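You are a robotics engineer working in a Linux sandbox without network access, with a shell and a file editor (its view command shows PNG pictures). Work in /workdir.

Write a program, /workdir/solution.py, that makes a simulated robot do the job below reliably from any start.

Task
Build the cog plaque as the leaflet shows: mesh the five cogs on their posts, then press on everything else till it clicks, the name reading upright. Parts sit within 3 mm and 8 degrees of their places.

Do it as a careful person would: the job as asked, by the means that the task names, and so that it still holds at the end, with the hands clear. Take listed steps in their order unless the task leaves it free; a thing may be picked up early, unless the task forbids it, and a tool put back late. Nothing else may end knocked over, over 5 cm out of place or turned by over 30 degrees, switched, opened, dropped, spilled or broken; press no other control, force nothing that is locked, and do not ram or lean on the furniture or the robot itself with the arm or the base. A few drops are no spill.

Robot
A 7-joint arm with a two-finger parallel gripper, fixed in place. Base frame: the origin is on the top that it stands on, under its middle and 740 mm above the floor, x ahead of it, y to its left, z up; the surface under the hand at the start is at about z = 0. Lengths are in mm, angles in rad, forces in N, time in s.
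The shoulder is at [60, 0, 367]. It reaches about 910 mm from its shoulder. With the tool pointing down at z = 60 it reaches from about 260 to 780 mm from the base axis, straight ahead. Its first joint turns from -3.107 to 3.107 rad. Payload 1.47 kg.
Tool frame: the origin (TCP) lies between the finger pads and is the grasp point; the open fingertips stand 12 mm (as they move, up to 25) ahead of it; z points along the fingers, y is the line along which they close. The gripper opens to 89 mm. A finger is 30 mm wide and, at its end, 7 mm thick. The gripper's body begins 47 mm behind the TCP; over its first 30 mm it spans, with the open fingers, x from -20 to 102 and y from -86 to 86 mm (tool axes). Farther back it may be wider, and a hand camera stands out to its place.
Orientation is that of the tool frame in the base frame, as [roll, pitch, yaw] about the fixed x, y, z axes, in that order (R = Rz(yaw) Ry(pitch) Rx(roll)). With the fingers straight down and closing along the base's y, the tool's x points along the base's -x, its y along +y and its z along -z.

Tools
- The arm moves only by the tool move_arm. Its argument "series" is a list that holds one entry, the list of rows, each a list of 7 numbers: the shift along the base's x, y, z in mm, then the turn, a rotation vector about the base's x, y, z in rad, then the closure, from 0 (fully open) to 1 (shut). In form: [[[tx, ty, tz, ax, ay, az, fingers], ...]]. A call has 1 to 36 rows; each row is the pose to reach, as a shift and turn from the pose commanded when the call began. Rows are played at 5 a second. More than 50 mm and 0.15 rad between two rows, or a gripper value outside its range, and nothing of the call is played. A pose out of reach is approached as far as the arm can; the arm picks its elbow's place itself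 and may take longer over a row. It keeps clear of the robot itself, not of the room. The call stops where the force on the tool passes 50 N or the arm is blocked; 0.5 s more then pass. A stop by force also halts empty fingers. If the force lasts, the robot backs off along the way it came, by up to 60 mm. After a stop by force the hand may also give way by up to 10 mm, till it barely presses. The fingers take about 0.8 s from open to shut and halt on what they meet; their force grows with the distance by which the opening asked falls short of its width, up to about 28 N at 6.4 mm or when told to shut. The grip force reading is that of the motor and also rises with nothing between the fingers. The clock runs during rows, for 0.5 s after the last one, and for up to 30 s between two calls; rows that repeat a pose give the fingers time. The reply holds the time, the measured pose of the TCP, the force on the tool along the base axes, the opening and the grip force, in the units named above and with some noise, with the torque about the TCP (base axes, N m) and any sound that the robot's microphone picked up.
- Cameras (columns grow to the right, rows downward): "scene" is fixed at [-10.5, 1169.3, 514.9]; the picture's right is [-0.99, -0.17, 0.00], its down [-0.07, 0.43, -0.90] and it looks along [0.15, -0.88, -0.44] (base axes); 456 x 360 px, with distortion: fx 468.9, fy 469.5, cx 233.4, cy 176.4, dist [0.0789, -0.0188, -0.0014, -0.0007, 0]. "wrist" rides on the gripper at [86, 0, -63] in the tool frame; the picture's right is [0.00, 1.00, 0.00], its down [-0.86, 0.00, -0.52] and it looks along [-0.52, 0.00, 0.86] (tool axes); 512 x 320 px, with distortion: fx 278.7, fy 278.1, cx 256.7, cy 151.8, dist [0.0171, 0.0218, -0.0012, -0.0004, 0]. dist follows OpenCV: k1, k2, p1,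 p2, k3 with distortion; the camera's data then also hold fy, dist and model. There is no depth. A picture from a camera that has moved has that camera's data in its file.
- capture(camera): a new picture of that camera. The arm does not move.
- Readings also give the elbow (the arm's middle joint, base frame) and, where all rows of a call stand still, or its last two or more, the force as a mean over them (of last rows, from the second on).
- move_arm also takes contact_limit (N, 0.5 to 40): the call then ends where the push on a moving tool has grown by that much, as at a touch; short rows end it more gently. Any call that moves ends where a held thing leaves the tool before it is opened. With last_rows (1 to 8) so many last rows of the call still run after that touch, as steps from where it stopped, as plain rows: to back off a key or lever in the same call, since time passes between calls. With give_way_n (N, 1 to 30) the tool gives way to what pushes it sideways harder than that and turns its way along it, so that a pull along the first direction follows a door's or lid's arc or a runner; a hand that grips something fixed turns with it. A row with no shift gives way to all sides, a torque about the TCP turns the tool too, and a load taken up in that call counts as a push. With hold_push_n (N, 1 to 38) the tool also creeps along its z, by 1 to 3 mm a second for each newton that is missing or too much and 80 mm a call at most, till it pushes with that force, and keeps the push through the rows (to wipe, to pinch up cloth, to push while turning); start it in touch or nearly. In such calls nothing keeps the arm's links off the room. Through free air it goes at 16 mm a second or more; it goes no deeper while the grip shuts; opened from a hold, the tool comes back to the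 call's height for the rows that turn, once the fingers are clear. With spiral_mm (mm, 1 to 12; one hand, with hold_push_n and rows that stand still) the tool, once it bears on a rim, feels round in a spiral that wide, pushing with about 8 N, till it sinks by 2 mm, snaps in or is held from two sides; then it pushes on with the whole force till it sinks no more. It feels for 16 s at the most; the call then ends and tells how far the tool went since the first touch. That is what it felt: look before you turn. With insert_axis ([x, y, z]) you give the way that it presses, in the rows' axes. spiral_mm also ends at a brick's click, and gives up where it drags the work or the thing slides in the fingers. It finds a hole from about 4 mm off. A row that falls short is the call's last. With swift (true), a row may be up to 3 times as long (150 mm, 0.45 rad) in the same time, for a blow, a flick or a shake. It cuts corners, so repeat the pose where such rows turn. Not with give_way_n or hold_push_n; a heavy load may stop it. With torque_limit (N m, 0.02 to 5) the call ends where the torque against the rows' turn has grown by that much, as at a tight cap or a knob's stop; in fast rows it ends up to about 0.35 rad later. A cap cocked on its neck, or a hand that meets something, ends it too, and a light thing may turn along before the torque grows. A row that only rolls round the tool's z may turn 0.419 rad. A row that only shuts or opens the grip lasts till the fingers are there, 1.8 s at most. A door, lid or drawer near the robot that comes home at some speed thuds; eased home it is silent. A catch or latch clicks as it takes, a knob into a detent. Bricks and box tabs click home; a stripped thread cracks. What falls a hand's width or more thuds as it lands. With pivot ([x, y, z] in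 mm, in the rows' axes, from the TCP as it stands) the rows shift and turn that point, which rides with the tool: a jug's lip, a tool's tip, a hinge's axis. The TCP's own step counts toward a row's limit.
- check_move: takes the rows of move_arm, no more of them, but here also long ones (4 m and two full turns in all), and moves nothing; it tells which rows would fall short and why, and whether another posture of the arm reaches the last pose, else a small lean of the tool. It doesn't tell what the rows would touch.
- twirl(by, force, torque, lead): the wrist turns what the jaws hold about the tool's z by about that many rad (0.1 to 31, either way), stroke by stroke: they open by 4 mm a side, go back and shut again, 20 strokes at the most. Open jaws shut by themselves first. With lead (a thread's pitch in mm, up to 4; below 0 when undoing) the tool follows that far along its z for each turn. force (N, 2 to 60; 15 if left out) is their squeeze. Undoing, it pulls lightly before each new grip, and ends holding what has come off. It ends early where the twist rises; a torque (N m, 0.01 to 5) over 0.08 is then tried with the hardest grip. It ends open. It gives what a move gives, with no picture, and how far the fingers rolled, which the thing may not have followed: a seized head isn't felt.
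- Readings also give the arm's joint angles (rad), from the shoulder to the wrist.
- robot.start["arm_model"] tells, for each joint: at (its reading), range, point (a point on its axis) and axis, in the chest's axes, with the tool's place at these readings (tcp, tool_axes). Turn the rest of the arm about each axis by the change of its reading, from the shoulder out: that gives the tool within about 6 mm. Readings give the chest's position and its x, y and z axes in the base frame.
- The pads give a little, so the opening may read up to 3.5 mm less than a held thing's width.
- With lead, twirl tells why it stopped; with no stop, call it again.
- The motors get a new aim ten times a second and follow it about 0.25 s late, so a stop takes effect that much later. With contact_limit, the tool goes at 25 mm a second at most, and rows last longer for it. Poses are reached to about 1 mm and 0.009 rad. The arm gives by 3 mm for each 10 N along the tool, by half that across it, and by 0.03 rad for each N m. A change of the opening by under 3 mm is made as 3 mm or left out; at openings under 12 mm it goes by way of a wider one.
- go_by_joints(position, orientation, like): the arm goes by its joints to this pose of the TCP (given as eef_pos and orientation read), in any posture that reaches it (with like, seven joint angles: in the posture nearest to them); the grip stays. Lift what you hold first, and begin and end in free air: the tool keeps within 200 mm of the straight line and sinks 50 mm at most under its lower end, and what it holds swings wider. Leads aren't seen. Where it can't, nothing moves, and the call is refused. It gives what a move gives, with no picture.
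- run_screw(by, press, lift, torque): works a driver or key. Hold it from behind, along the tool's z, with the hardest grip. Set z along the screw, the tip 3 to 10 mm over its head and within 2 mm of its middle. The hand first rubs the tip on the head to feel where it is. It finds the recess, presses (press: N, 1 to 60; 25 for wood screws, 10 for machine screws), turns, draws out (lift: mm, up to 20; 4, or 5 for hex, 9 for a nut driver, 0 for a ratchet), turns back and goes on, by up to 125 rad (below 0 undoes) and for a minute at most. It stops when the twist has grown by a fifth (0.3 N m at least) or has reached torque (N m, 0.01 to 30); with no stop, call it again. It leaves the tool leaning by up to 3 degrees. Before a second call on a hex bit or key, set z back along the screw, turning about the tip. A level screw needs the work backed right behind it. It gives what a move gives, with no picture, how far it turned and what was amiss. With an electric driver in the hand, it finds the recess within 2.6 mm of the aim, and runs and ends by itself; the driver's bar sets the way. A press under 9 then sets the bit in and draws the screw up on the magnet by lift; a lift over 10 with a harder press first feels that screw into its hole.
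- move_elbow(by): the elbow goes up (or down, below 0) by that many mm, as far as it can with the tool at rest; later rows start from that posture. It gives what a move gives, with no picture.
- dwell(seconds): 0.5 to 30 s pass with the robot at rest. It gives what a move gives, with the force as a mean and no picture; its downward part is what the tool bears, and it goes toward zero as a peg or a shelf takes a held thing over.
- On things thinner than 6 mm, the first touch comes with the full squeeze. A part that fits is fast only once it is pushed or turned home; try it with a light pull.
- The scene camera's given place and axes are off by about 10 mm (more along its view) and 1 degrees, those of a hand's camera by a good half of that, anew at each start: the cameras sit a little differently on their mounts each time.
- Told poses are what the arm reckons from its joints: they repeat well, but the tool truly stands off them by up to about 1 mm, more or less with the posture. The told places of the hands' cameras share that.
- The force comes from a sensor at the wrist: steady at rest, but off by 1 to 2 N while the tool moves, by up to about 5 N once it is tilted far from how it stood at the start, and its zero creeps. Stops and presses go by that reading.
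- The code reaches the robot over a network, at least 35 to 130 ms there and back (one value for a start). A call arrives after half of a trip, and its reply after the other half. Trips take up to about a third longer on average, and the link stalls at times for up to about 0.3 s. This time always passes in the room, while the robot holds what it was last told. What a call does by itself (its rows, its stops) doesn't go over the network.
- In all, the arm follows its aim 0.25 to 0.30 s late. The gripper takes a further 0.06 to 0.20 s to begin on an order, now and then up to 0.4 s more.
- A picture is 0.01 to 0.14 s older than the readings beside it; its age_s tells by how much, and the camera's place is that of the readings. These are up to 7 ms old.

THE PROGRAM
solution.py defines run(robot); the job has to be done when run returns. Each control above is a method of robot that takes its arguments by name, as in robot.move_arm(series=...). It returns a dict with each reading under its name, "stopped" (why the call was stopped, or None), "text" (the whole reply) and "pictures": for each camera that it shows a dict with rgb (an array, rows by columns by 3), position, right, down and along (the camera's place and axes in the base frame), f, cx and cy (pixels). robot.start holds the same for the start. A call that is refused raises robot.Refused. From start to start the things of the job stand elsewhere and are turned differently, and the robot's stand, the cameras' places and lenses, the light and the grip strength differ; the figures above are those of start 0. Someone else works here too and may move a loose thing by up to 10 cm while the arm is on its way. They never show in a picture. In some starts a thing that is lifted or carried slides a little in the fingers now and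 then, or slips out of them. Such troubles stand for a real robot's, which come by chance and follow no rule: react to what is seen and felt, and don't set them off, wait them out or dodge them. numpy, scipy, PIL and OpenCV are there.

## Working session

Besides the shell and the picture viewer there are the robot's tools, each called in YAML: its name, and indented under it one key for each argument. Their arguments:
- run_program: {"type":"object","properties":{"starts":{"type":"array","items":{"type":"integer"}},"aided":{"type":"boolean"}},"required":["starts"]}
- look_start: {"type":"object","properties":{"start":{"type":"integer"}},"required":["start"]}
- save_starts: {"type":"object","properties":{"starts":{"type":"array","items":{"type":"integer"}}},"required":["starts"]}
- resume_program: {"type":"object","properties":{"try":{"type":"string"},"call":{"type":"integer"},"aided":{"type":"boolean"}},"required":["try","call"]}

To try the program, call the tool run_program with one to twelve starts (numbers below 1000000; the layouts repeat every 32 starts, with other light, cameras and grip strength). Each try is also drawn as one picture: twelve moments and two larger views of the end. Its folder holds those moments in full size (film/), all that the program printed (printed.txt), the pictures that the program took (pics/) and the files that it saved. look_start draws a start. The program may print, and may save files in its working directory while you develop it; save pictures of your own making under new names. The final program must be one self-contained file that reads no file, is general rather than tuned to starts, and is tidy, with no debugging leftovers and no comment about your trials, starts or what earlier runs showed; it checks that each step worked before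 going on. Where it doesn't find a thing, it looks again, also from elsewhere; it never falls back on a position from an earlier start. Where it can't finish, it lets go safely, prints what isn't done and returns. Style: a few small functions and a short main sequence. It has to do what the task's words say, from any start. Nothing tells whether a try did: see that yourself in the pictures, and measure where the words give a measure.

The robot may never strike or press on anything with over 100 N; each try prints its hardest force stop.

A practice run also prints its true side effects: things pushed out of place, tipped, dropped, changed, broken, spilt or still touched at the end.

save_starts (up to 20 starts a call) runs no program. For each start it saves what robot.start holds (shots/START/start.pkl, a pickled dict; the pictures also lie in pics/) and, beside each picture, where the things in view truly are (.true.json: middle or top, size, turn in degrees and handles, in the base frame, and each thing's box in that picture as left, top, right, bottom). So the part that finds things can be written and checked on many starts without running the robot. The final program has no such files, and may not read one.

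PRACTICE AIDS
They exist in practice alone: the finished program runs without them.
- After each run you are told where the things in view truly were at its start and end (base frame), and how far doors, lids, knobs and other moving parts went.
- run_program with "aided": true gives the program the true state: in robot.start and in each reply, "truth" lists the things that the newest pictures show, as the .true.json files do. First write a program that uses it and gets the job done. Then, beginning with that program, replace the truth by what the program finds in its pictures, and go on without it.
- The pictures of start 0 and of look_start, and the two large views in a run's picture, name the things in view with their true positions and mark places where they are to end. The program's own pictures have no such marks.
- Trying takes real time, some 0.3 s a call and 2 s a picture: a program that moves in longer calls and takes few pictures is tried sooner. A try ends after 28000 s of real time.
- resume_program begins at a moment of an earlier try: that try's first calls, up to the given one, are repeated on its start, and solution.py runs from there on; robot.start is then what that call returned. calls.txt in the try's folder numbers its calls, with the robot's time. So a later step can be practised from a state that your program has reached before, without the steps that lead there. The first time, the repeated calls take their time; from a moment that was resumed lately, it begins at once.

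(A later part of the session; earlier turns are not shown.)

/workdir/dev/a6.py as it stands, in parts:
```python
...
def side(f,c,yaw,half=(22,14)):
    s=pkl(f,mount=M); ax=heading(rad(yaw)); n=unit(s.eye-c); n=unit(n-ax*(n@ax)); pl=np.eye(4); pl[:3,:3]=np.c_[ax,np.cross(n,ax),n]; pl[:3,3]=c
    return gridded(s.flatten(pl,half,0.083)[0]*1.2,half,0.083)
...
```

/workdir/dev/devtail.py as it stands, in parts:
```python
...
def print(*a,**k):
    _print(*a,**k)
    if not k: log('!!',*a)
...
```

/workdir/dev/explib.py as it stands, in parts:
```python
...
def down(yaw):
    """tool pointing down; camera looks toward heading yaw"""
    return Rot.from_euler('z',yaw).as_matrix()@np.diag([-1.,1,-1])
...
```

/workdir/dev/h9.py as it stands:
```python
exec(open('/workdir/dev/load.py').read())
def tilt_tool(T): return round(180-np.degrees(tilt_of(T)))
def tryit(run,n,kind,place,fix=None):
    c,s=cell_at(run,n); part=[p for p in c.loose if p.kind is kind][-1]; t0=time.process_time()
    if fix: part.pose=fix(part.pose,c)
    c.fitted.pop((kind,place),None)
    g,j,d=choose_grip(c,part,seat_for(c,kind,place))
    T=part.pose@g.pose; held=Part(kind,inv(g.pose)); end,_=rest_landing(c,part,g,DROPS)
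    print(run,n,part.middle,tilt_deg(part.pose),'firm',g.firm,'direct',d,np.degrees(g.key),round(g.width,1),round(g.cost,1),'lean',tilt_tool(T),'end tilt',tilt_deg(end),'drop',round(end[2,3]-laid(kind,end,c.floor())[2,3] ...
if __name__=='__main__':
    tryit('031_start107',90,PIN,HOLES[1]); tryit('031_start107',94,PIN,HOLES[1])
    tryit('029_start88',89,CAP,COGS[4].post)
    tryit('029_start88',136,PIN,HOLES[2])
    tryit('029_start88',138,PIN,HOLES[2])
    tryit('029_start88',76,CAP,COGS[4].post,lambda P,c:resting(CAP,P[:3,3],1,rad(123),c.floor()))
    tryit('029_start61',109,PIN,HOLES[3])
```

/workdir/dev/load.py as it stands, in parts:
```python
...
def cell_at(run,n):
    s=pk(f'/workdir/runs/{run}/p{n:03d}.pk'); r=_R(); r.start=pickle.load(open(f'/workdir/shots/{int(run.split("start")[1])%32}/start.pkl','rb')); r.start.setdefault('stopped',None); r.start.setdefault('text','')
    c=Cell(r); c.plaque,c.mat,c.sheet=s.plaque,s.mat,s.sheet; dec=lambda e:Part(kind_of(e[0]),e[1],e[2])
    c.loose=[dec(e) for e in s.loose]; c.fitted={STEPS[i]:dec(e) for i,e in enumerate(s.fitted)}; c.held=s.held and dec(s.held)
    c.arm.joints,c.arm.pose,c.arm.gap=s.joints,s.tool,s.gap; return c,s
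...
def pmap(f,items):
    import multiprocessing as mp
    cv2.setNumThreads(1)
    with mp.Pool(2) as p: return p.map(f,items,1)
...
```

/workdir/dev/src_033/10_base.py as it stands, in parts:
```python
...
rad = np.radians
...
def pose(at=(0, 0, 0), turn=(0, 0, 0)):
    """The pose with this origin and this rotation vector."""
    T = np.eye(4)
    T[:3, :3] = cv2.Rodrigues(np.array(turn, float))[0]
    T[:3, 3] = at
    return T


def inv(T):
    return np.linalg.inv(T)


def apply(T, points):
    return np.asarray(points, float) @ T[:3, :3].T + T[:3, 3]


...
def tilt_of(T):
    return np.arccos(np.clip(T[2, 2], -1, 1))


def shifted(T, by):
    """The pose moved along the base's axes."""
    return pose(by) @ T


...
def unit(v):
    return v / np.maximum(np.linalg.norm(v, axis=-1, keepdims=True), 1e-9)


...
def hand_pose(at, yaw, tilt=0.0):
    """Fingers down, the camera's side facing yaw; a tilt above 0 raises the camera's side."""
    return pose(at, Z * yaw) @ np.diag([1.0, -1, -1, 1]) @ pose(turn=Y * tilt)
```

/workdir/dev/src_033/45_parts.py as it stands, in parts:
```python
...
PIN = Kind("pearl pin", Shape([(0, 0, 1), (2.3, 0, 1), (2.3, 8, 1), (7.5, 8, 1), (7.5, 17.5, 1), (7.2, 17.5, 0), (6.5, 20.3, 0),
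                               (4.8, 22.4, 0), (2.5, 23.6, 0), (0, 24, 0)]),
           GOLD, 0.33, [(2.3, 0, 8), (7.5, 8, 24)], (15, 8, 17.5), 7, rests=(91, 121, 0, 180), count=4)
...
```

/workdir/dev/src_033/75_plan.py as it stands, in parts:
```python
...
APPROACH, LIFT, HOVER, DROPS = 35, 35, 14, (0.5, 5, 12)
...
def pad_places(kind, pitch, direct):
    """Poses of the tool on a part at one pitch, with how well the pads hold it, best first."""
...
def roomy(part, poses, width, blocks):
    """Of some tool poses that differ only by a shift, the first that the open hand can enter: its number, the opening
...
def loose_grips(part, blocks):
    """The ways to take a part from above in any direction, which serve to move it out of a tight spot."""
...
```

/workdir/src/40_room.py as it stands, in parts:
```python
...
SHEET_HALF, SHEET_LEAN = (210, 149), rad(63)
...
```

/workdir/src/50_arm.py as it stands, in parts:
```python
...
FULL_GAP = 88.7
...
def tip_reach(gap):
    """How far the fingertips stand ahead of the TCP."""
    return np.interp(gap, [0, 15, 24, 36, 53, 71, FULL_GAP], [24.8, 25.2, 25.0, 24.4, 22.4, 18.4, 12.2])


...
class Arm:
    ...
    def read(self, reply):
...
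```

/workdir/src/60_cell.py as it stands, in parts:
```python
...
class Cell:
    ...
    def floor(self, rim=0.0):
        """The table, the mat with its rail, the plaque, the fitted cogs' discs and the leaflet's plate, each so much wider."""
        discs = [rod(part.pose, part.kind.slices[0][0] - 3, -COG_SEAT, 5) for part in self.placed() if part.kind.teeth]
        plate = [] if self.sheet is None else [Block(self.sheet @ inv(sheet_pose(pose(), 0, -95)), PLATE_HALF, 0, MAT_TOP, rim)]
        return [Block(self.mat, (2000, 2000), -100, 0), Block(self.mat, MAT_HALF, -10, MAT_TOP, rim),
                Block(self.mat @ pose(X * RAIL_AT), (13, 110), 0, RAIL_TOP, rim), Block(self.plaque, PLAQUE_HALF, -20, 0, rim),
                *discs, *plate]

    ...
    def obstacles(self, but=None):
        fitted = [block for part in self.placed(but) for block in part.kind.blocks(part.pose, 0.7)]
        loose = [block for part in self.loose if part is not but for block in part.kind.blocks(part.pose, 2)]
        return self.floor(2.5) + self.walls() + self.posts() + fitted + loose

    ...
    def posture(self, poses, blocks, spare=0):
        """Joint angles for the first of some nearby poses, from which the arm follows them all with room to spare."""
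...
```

```bash
cd /workdir; cat > dev/j8.py <<'E'
exec(open('/workdir/dev/h9.py').read().split("if __name__")[0])
c,s=cell_at('029_start88',138)
foot=c.sheet@pose([0,-SHEET_HALF[1],0])@pose(turn=-X*SHEET_LEAN)
part=[p for p in c.loose if p.kind is PIN][-1]
for rim in (0,0.8):
  slim=[b.slim() for b in c.floor(rim)+c.obstacles(but=part)[len(c.floor()):]]
  P=part; kind=PIN; down=-P.pose[2,:3]; tilt=tilt_of(P.pose); out=[]
  for pitch in np.add.outer([tilt,-tilt],rad([0,15,-15,30,-30,45,-45])).ravel():
    places,costs=pad_places(kind,pitch,False)
    for a in np.arctan2(down[1],down[0])+rad(np.arange(0,360,5)):
        if f:=roomy(P,P.pose@pose(turn=Z*a)@places,15,slim):
            T=P.pose@pose(turn=Z*a)@places[f[0]]
            out.append((f[2]+costs[f[0]],round(np.degrees(pitch)),costs[f[0]].round(1),f[1],(inv(foot)@T)[:3,2],(inv(foot)@T)[:3,1],c.posture([T@pose(-Z*APPROACH),T],slim) is not None))
  print('rim',rim)
  for o in sorted(out,key=lambda o:o[0])[:8]: print('  ',o)
  for g in sorted(loose_grips(P,slim),key=lambda g:g.cost)[:8]:
        T=P.pose@g.pose; print('     ',np.degrees(g.key).round(),round(g.width,1),round(g.opening),round(g.cost,1),'z',(inv(foot)@T)[:3,2],'y',(inv(foot)@T)[:3,1],c.posture([T@pose(-Z*APPROACH),T,shifted(T,Z*LIFT)],slim) is not None)
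E
python3 dev/j8.py; grep -n "^at.*loose" -A3 runs/0{28,29,31,32}*/log.txt | grep -v "last look" | cut -c1-220 | grep -v "start88" | grep "at \[\|shut" | head -70
```

```text
rim 0
rim 0.8
runs/028_start47/log.txt:160:at [255.6  11.2  13.7] tilt 91 yaw 114.4 key [  0. -20.   0.] [ 8.2 11.7 18.5] 24 36 loose err [ 0.6  0.2 -0.3] tilt 91/91
runs/028_start47/log.txt-162-short 0.9 shut t 808.1 [255.3   8.9  34.8] F [-0.2  0.7  3.1] gap 22.8 27.6 
runs/028_start48/log.txt:194:at [577.4  90.6   7.6] tilt 91 yaw 117.3 key [285. -20.   0.] [-7.9  9.1 24.6] 21 33 loose err [-0.6 -1.4 -0.4] tilt 91/91
runs/028_start48/log.txt-196-short 0.5 shut t 1066.3 [569.7  88.4  28.8] F [0.1 0.  1.2] gap 17.1 27.6 
runs/028_start52/log.txt:61:at [430.6   8.5   6.6] tilt 90 yaw -121.1 key [97.5  0.   0. ] [13.8 10.8 19.1] 31 43 loose err [-0.4 -0.5  0.6] tilt 90/89
runs/028_start52/log.txt-63-short -0.6 shut t 374.1 [430.7   8.2  25.1] F [-0.1  0.2  0.4] gap 12.8 28.0 
runs/028_start55/log.txt:166:at [378.8   3.9  13.6] tilt 91 yaw -179.5 key [165.   0.   0.] [ -7.7 -11.2  19.3] 24 36 loose err [ 0.8 -0.1 -0.4] tilt 91/91
runs/028_start55/log.txt-168-short 1.9 shut t 870.3 [384.5   7.3  34.9] F [ 4.3 -1.   0.4] gap 17.2 22.8 
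runs/028_start55/log.txt:184:at [338.7 -39.1  13.6] tilt 91 yaw -174.2 key [180.   0.   0.] [ 13.1 -11.9  19.3] 24 36 loose err [0.7 0.9 0.6] tilt 91/91
runs/028_start55/log.txt-186-short -0.2 shut t 973.9 [338.9 -50.3  32.9] F [ 0.1 -0.1  0.1] gap 23.6 23.4 
runs/028_start56/log.txt:158:at [ 293.6 -212.8   13.5] tilt 91 yaw -33.8 key [172.5   0.    0. ] [ 3.2  8.5 19.4] 20 32 loose err [ 0.6  0.2 -0.5] tilt 91/91
runs/028_start56/log.txt-160-short 0.8 shut t 733.0 [ 283.2 -219.5   33.9] F [-0.8 -0.7 -0.8] gap 16.8 27.0 
runs/029_start57/log.txt:60:at [314.7 -89.   12.7] tilt 90 yaw -88.7 key [270.   0.   0.] [-12.4 -18.   18.9] 36 48 loose err [0.7 0.  0.7] tilt 90/89
runs/029_start57/log.txt-62-short -0.1 shut t 347.2 [ 313.9 -100.8   31.5] F [0.7 0.  0.3] gap 35.9 27.7 
runs/029_start57/log.txt:140:at [284.8 -42.7  13.7] tilt 91 yaw -76.9 key [270.   0.   0.] [10.9 10.5 19.3] 23 35 loose err [ 0.8  0.3 -0.3] tilt 91/91
runs/029_start57/log.txt-142-short -0.3 shut t 766.1 [285.2 -36.9  32.8] F [ 1.1 -0.7  0.6] gap 14.8 28.0 
runs/029_start58/log.txt:205:at [326.4 -42.8  13.4] tilt 91 yaw 143.7 key [90.  0.  0.] [-10.3 -10.8  19.3] 23 35 loose err [ 0.4  0.2 -0.6] tilt 91/91
runs/029_start58/log.txt-207-short -0.0 shut t 1028.6 [326.7 -38.4  32.8] F [0.  0.2 0.6] gap 16.8 27.8 
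runs/029_start59/log.txt:60:at [217.2 -44.5  12.5] tilt 90 yaw 62.9 key [82.5 18.   0. ] [ -6.  -16.9  22.2] 38 50 loose err [0.2 0.5 0.5] tilt 90/89
runs/029_start59/log.txt-62-short 0.3 shut t 368.9 [217.7 -40.   35.7] F [-0.3  0.5  0.2] gap 37.1 28.3 
runs/029_start63/log.txt:143:at [349.8  10.4  13.6] tilt 91 yaw 175.4 key [60.  0.  0.] [-5.1 -8.4 20.9] 20 32 loose err [ 1.8  0.4 -0.4] tilt 91/91
runs/029_start63/log.txt-145-short -0.3 shut t 747.1 [357.1  21.7  34.3] F [ 0.5 -0.1 -0.6] gap 14.8 28.1 
runs/029_start82/log.txt:167:at [213.5 -46.   13.5] tilt 91 yaw -38.5 key [262.5 -18.  -11. ] [22.2  5.9 19.6] 18 30 loose err [ 0.5  0.  -0.5] tilt 91/91
runs/029_start82/log.txt-169-short -0.1 shut t 877.7 [219.2 -42.4  37.6] F [-0.1  0.5  1.1] gap 17.2 22.8 
runs/029_start84/log.txt:60:at [430.1   8.8   6.5] tilt 90 yaw 58.5 key [7.5 0.  0. ] [13.7 11.  19.2] 31 43 loose err [-0.9 -0.2  0.5] tilt 90/89
runs/029_start84/log.txt-62-short -0.1 shut t 343.2 [430.8   9.4  25.6] F [0.1 0.1 0.1] gap 12.8 27.7 
runs/029_start84/log.txt:155:at [404.1 -68.8  13.5] tilt 91 yaw 115.9 key [352.5   0.    0. ] [ -2.6 -11.4  19.3] 24 36 loose err [-0.9 -0.8 -0.5] tilt 91/91
runs/029_start84/log.txt-157-short 0.2 shut t 733.6 [410.7 -69.3  33.2] F [ 0.6  0.  -0.4] gap 22.5 27.9 
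runs/031_start104/log.txt:59:at [  54.3 -217.7   12.6] tilt 90 yaw -18.7 key [180. -18.   0.] [-11.8  17.   23.5] 38 50 loose err [0.3 0.3 0.6] tilt 90/88
runs/031_start104/log.txt-61-short 0.2 shut t 363.7 [  42.2 -217.3   31.4] F [-0.1  0.1  0.2] gap 37.2 23.9 
runs/031_start105/log.txt:58:at [ 196.9 -433.6    6.6] tilt 90 yaw 78.6 key [240.   0.   0.] [-14.1 -17.   18.7] 38 50 loose err [-0.1 -0.6  0.6] tilt 90/89
runs/031_start105/log.txt-60-short -0.4 shut t 363.9 [ 192.4 -440.7   24.8] F [-1.   0.2  0.1] gap 37.1 27.4 
runs/031_start105/log.txt:180:at [ 106.3 -383.9   13.6] tilt 91 yaw 92.7 key [352.5   0.    0. ] [ -5.  -11.9  19.3] 24 36 loose err [ 0.3 -0.9 -0.4] tilt 91/91
runs/031_start105/log.txt-182-short 0.3 shut t 948.0 [ 110.2 -384.    33.3] F [-0.6 -0.1  0.1] gap 23.4 27.7 
runs/031_start107/log.txt:134:at [210.3 -43.2  13.7] tilt 91 yaw -45.1 key [ 90. -18.  11.] [ 0.1 -4.1 25.6] 17 29 loose err [-0.7  0.8 -0.3] tilt 91/91
runs/031_start107/log.txt-136-short 0.3 shut t 683.5 [216.2 -45.1  37.1] F [-0.1  0.4  0.6] gap 16.8 27.9 
runs/031_start96/log.txt:100:at [185.5 420.9  16.2] tilt 84 yaw 14.9 key [315.   0.   0.] [-5.4  6.7 20.5] 24 36 loose err [-1.5 -0.1  0.2] tilt 84/84
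runs/031_start96/log.txt-102-short 0.2 shut t 547.4 [185.8 419.4  35.9] F [0.  0.1 0.3] gap 22.9 28.5 
runs/031_start97/log.txt:147:at [303.2 -44.   13.5] tilt 91 yaw 134.9 key [97.5  0.   0. ] [-13.8 -11.2  19.3] 24 36 loose err [ 0.2 -0.  -0.5] tilt 91/91
runs/031_start97/log.txt-149-short 0.5 shut t 756.2 [302.5 -34.7  33.4] F [ 0.3 -0.5 -0.1] gap 22.0 20.0 
runs/031_start97/log.txt:176:at [303.5 -90.   13.6] tilt 91 yaw -76.0 key [270.  18.   0.] [ -6.8 -10.2  21.1] 23 35 loose err [-0.5  1.   0.6] tilt 91/91
runs/031_start97/log.txt-178-short -0.1 shut t 884.3 [303.  -96.3  35.8] F [ 0.4 -0.6 -0. ] gap 22.0 19.9 
runs/031_start97/log.txt:223:at [106.5 245.6   5. ] tilt 0 yaw 15.9 key [ 60. -30.   0.] [14.3  0.  21.9] 56 68 loose err [-0.5 -0.4  0. ] tilt 0/0 yaw 16/15
runs/031_start97/log.txt-225-short 4.2 shut t 1123.6 [106.4 246.5  29.3] F [0.2 0.9 6.7] gap 24.3 20.2 
runs/031_start98/log.txt:59:at [  55.8 -219.4   12.6] tilt 90 yaw -7.5 key [180. -18.   0.] [ -4.9 -17.7  20.7] 37 49 loose err [ 0.8 -0.4  0.6] tilt 90/88
runs/031_start98/log.txt-61-short 0.1 shut t 366.8 [  42.4 -218.1   30.9] F [-0.5  0.5  1. ] gap 36.3 27.6 
runs/031_start99/log.txt:151:at [   3.5 -217.4   13.5] tilt 91 yaw 148.9 key [0. 0. 0.] [ -3.1 -10.7  19.3] 23 35 loose err [-0.5 -0.4 -0.5] tilt 91/91
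runs/031_start99/log.txt-153-short -0.2 shut t 747.7 [  11.7 -216.6   32.8] F [-0.3  0.4  1. ] gap 22.4 28.1 
runs/032_start109/log.txt:63:at [ 263.1 -110.5   12.5] tilt 90 yaw 48.0 key [217.5 -18.    0. ] [11.2 17.7 20.7] 37 43 loose err [-0.9 -0.5  0.5] tilt 90/89
runs/032_start109/log.txt-65-short -0.7 shut t 515.3 [ 263.1 -109.7   34.7] F [ 0.5 -0.2  0.1] gap 37.2 27.9 
runs/032_start111/log.txt:151:at [256.1  11.3  13.5] tilt 91 yaw 130.0 key [277.5 -18.    0. ] [ 7.1 11.8 20.4] 24 36 loose err [ 1.1  0.3 -0.5] tilt 91/91
runs/032_start111/log.txt-153-short 0.2 shut t 863.7 [256.2  10.3  35.5] F [ 0.3 -0.   0.8] gap 23.6 24.1 
runs/032_start113/log.txt:136:at [ 335.9 -188.5   13.5] tilt 91 yaw 21.3 key [45.  0.  0.] [ 0.2 -9.3 19.4] 22 34 loose err [-0.1 -0.5 -0.5] tilt 91/91
runs/032_start113/log.txt-138-short 0.5 shut t 788.7 [ 341.7 -184.1   33.6] F [ 0.2  0.7 -0.2] gap 16.8 27.5 
runs/032_start113/log.txt:166:at [230.5 -83.7  13.5] tilt 91 yaw 41.3 key [45.  0. 11.] [-6.7 11.6 20.2] 24 36 loose err [-0.5  0.3 -0.5] tilt 91/91
runs/032_start113/log.txt-168-short -1.4 shut t 948.5 [239.2 -81.3  34.4] F [-0.4  0.7  0.1] gap 23.6 27.9 
runs/032_start113/log.txt:187:at [ 338.  -236.8   13.5] tilt 91 yaw -43.8 key [307.5   0.    0. ] [  1.5 -11.8  19.3] 24 36 loose err [-0.  -0.8 -0.5] tilt 91/91
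runs/032_start113/log.txt-189-short -0.6 shut t 1058.0 [ 337.8 -236.8   32.4] F [ 0.1  0.2 -0.2] gap 23.2 27.8 
runs/032_start114/log.txt:154:at [214.1 -45.8  13.5] tilt 91 yaw 166.1 key [255.  40.  11.] [ 0.4  5.7 29.8] 18 30 loose err [ 1.1  0.2 -0.5] tilt 91/91
runs/032_start114/log.txt-156-short 0.9 shut t 890.0 [212.6 -36.1  37.3] F [-0.6  0.2  0.3] gap 17.1 27.8 
runs/032_start115/log.txt:136:at [194.5 -42.3  13.6] tilt 91 yaw -179.1 key [270.  18. -11.] [-0.2  5.  27.2] 18 30 loose err [-0.5  0.7 -0.4] tilt 91/91
runs/032_start115/log.txt-138-short -1.2 shut t 802.1 [198.4 -45.3  37.2] F [ 0.7 -0.4  1. ] gap 17.3 27.8 
runs/032_start116/log.txt:64:at [430.2   8.6   6.5] tilt 90 yaw -122.0 key [ 7.5  0.  11. ] [13.6 10.9 20.1] 31 43 loose err [-0.8 -0.4  0.5] tilt 90/89
runs/032_start116/log.txt-66-short -0.0 shut t 404.7 [431.5   3.8  28.1] F [-0.2  0.6  0.1] gap 12.8 23.1 
runs/032_start116/log.txt:162:at [404.4 -69.3  13.5] tilt 91 yaw 5.5 key [345.   0.   0.] [ -5.9 -11.7  19.3] 24 36 loose err [-0.6 -1.3 -0.5] tilt 91/91
runs/032_start116/log.txt-164-short 0.3 shut t 933.3 [412.  -70.7  33.3] F [ 0.2 -0.2  0.8] gap 23.2 22.6 
runs/032_start117/log.txt:143:at [ 288.5 -140.1   13.4] tilt 91 yaw 131.5 key [232.5 -18.    0. ] [-0.1  6.3 26.5] 18 30 loose err [-0.5 -1.1 -0.6] tilt 91/91
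runs/032_start117/log.txt-145-short 0.6 shut t 776.9 [ 289.2 -138.3   39.4] F [ 0.1 -0.8  0.6] gap 17.2 27.9 
runs/032_start119/log.txt:164:at [378.2   3.6  13.6] tilt 91 yaw -112.5 key [90.  0.  0.] [ -8.7 -11.9  19.3] 24 36 loose err [ 0.2 -0.4 -0.4] tilt 91/91
runs/032_start119/log.txt-166-short -0.0 shut t 940.6 [378.1  11.6  33. ] F [ 0.2  0.5 -0.5] gap 23.5 27.5 
```

```bash
cd /workdir; cat > dev/j9.py <<'E'
exec(open('/workdir/dev/h9.py').read().split("if __name__")[0])
c,s=cell_at('029_start88',138)
foot=c.sheet@pose([0,-SHEET_HALF[1],0])@pose(turn=-X*SHEET_LEAN)
part=[p for p in c.loose if p.kind is PIN][-1]
def lg(part, blocks):
    points = apply(part.pose, part.kind.shape.skin)
    offsets = np.array(sorted(product(np.arange(-12, 13, 1), (5.5, 4, 3, 2.5)), key=lambda both: abs(both[0]) / 4 - both[1]))
    for turn, tilt, roll in product(rad(np.arange(0, 360, 7.5)), rad([0, 9,-9,18, -18, 30,-30, 40,-40,50,-50]), rad([0, 11, -11,20,-20])):
        T = hand_pose(part.middle, turn, tilt) @ pose(turn=X * roll)
        local = apply(inv(T), points)
        left, right = (local[side > side.max() - 0.7].mean(0) for side in (local[:, 1], -local[:, 1]))
        width, skew = np.ptp(local[:, 1]), np.arccos(min(unit(left - right)[1], 1))
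        poses = np.array([T @ pose((left + right) / 2 + [across, 0, deep - tip_reach(width)]) for across, deep in offsets])
        if found := skew < 0.7 and width < FULL_GAP - 12 and roomy(part, poses, width, blocks):
            k, opening, cost = found
            cost += 3 * skew + abs(offsets[k, 0]) / 8 - offsets[k, 1] / 2
            yield cost, np.degrees([turn,tilt,roll]).round(), round(width,1), round(opening-width), round(skew,2), offsets[k], (left-right)[[0,2]]/2, (inv(foot)@poses[k])[:3,2], (inv(foot)@poses[k])[:3,1],c.posture([poses[k]@pose(-Z*APPROACH),poses[k]],blocks) is not None
def f(a):
  rim,m=a; bl=c.floor(rim)+[b.slim() for b in c.obstacles(but=part)[len(c.floor()):]]
  for b in bl: b.margin=min(b.margin,m)
  return a,sorted(lg(part,bl),key=lambda o:o[0])[:10]
for a,r in pmap(f,[(0,1),(-2,1)]):
  print(a)
  for o in r: print('  ',*o)
E
time python3 dev/j9.py
```

```text
(0, 1)
   0.11499082526516646 [218.  -9.   0.] 22.5 12 0.39 [10.  4.] [-4.35  0.87] [-0.15  0.03 -0.99] [-0.2  -0.98 -0.  ] True
   0.2084868275465493 [225.  -9.   0.] 21.4 12 0.45 [7. 4.] [-4.95  0.94] [-0.16  0.01 -0.99] [-0.07 -1.   -0.  ] True
   0.6230658663174053 [53. 18.  0.] 20.0 12 0.54 [-3.   2.5] [-5.5  -1.94] [-0.31 -0.02 -0.95] [-0.06  1.    0.  ] True
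   0.6230658663174381 [232. -18.   0.] 20.0 12 0.54 [3.  2.5] [-5.5   1.94] [-0.31 -0.02 -0.95] [ 0.06 -1.   -0.  ] True
   0.8744715261064657 [240. -18.   0.] 18.5 12 0.61 [1.  2.5] [-5.89  2.07] [-0.3  -0.06 -0.95] [ 0.19 -0.98 -0.  ] True
   0.8744715261064682 [60. 18.  0.] 18.5 12 0.61 [-1.   2.5] [-5.89 -2.07] [-0.3  -0.06 -0.95] [-0.19  0.98  0.  ] True
   1.1190381357613424 [210.  -9.   0.] 23.2 12 0.28 [12.   2.5] [-3.24  0.59] [-0.15  0.05 -0.99] [-0.32 -0.95 -0.  ] True
   1.1721656565063652 [218.   0.  11.] 22.4 12 0.4 [10.  3.] [-4.47 -1.16] [ 0.04  0.19 -0.98] [-0.2  -0.96 -0.19] True
   1.2537716624879571 [53.  9.  0.] 20.0 12 0.54 [-11.   3.] [-5.73 -1.06] [-0.16 -0.01 -0.99] [-0.06  1.    0.  ] True
   1.2537716624880026 [232.  -9.   0.] 20.0 12 0.54 [11.  3.] [-5.73  1.06] [-0.16 -0.01 -0.99] [ 0.06 -1.   -0.  ] True
(-2, 1)
   0.11499082526516646 [218.  -9.   0.] 22.5 12 0.39 [10.  4.] [-4.35  0.87] [-0.15  0.03 -0.99] [-0.2  -0.98 -0.  ] True
   0.2084868275465493 [225.  -9.   0.] 21.4 12 0.45 [7. 4.] [-4.95  0.94] [-0.16  0.01 -0.99] [-0.07 -1.   -0.  ] True
   0.6230658663174053 [53. 18.  0.] 20.0 12 0.54 [-3.   2.5] [-5.5  -1.94] [-0.31 -0.02 -0.95] [-0.06  1.    0.  ] True
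   0.6230658663174381 [232. -18.   0.] 20.0 12 0.54 [3.  2.5] [-5.5   1.94] [-0.31 -0.02 -0.95] [ 0.06 -1.   -0.  ] True
   0.8744715261064657 [240. -18.   0.] 18.5 12 0.61 [1.  2.5] [-5.89  2.07] [-0.3  -0.06 -0.95] [ 0.19 -0.98 -0.  ] True
   0.8744715261064682 [60. 18.  0.] 18.5 12 0.61 [-1.   2.5] [-5.89 -2.07] [-0.3  -0.06 -0.95] [-0.19  0.98  0.  ] True
   1.1190381357613424 [210.  -9.   0.] 23.2 12 0.28 [12.   2.5] [-3.24  0.59] [-0.15  0.05 -0.99] [-0.32 -0.95 -0.  ] True
   1.1721656565063652 [218.   0.  11.] 22.4 12 0.4 [10.  3.] [-4.47 -1.16] [ 0.04  0.19 -0.98] [-0.2  -0.96 -0.19] True
   1.2537716624879571 [53.  9.  0.] 20.0 12 0.54 [-11.   3.] [-5.73 -1.06] [-0.16 -0.01 -0.99] [-0.06  1.    0.  ] True
   1.2537716624880026 [232.  -9.   0.] 20.0 12 0.54 [11.  3.] [-5.73  1.06] [-0.16 -0.01 -0.99] [ 0.06 -1.   -0.  ] True
real	0m45.627s
user	1m24.324s
sys	0m0.143s
```

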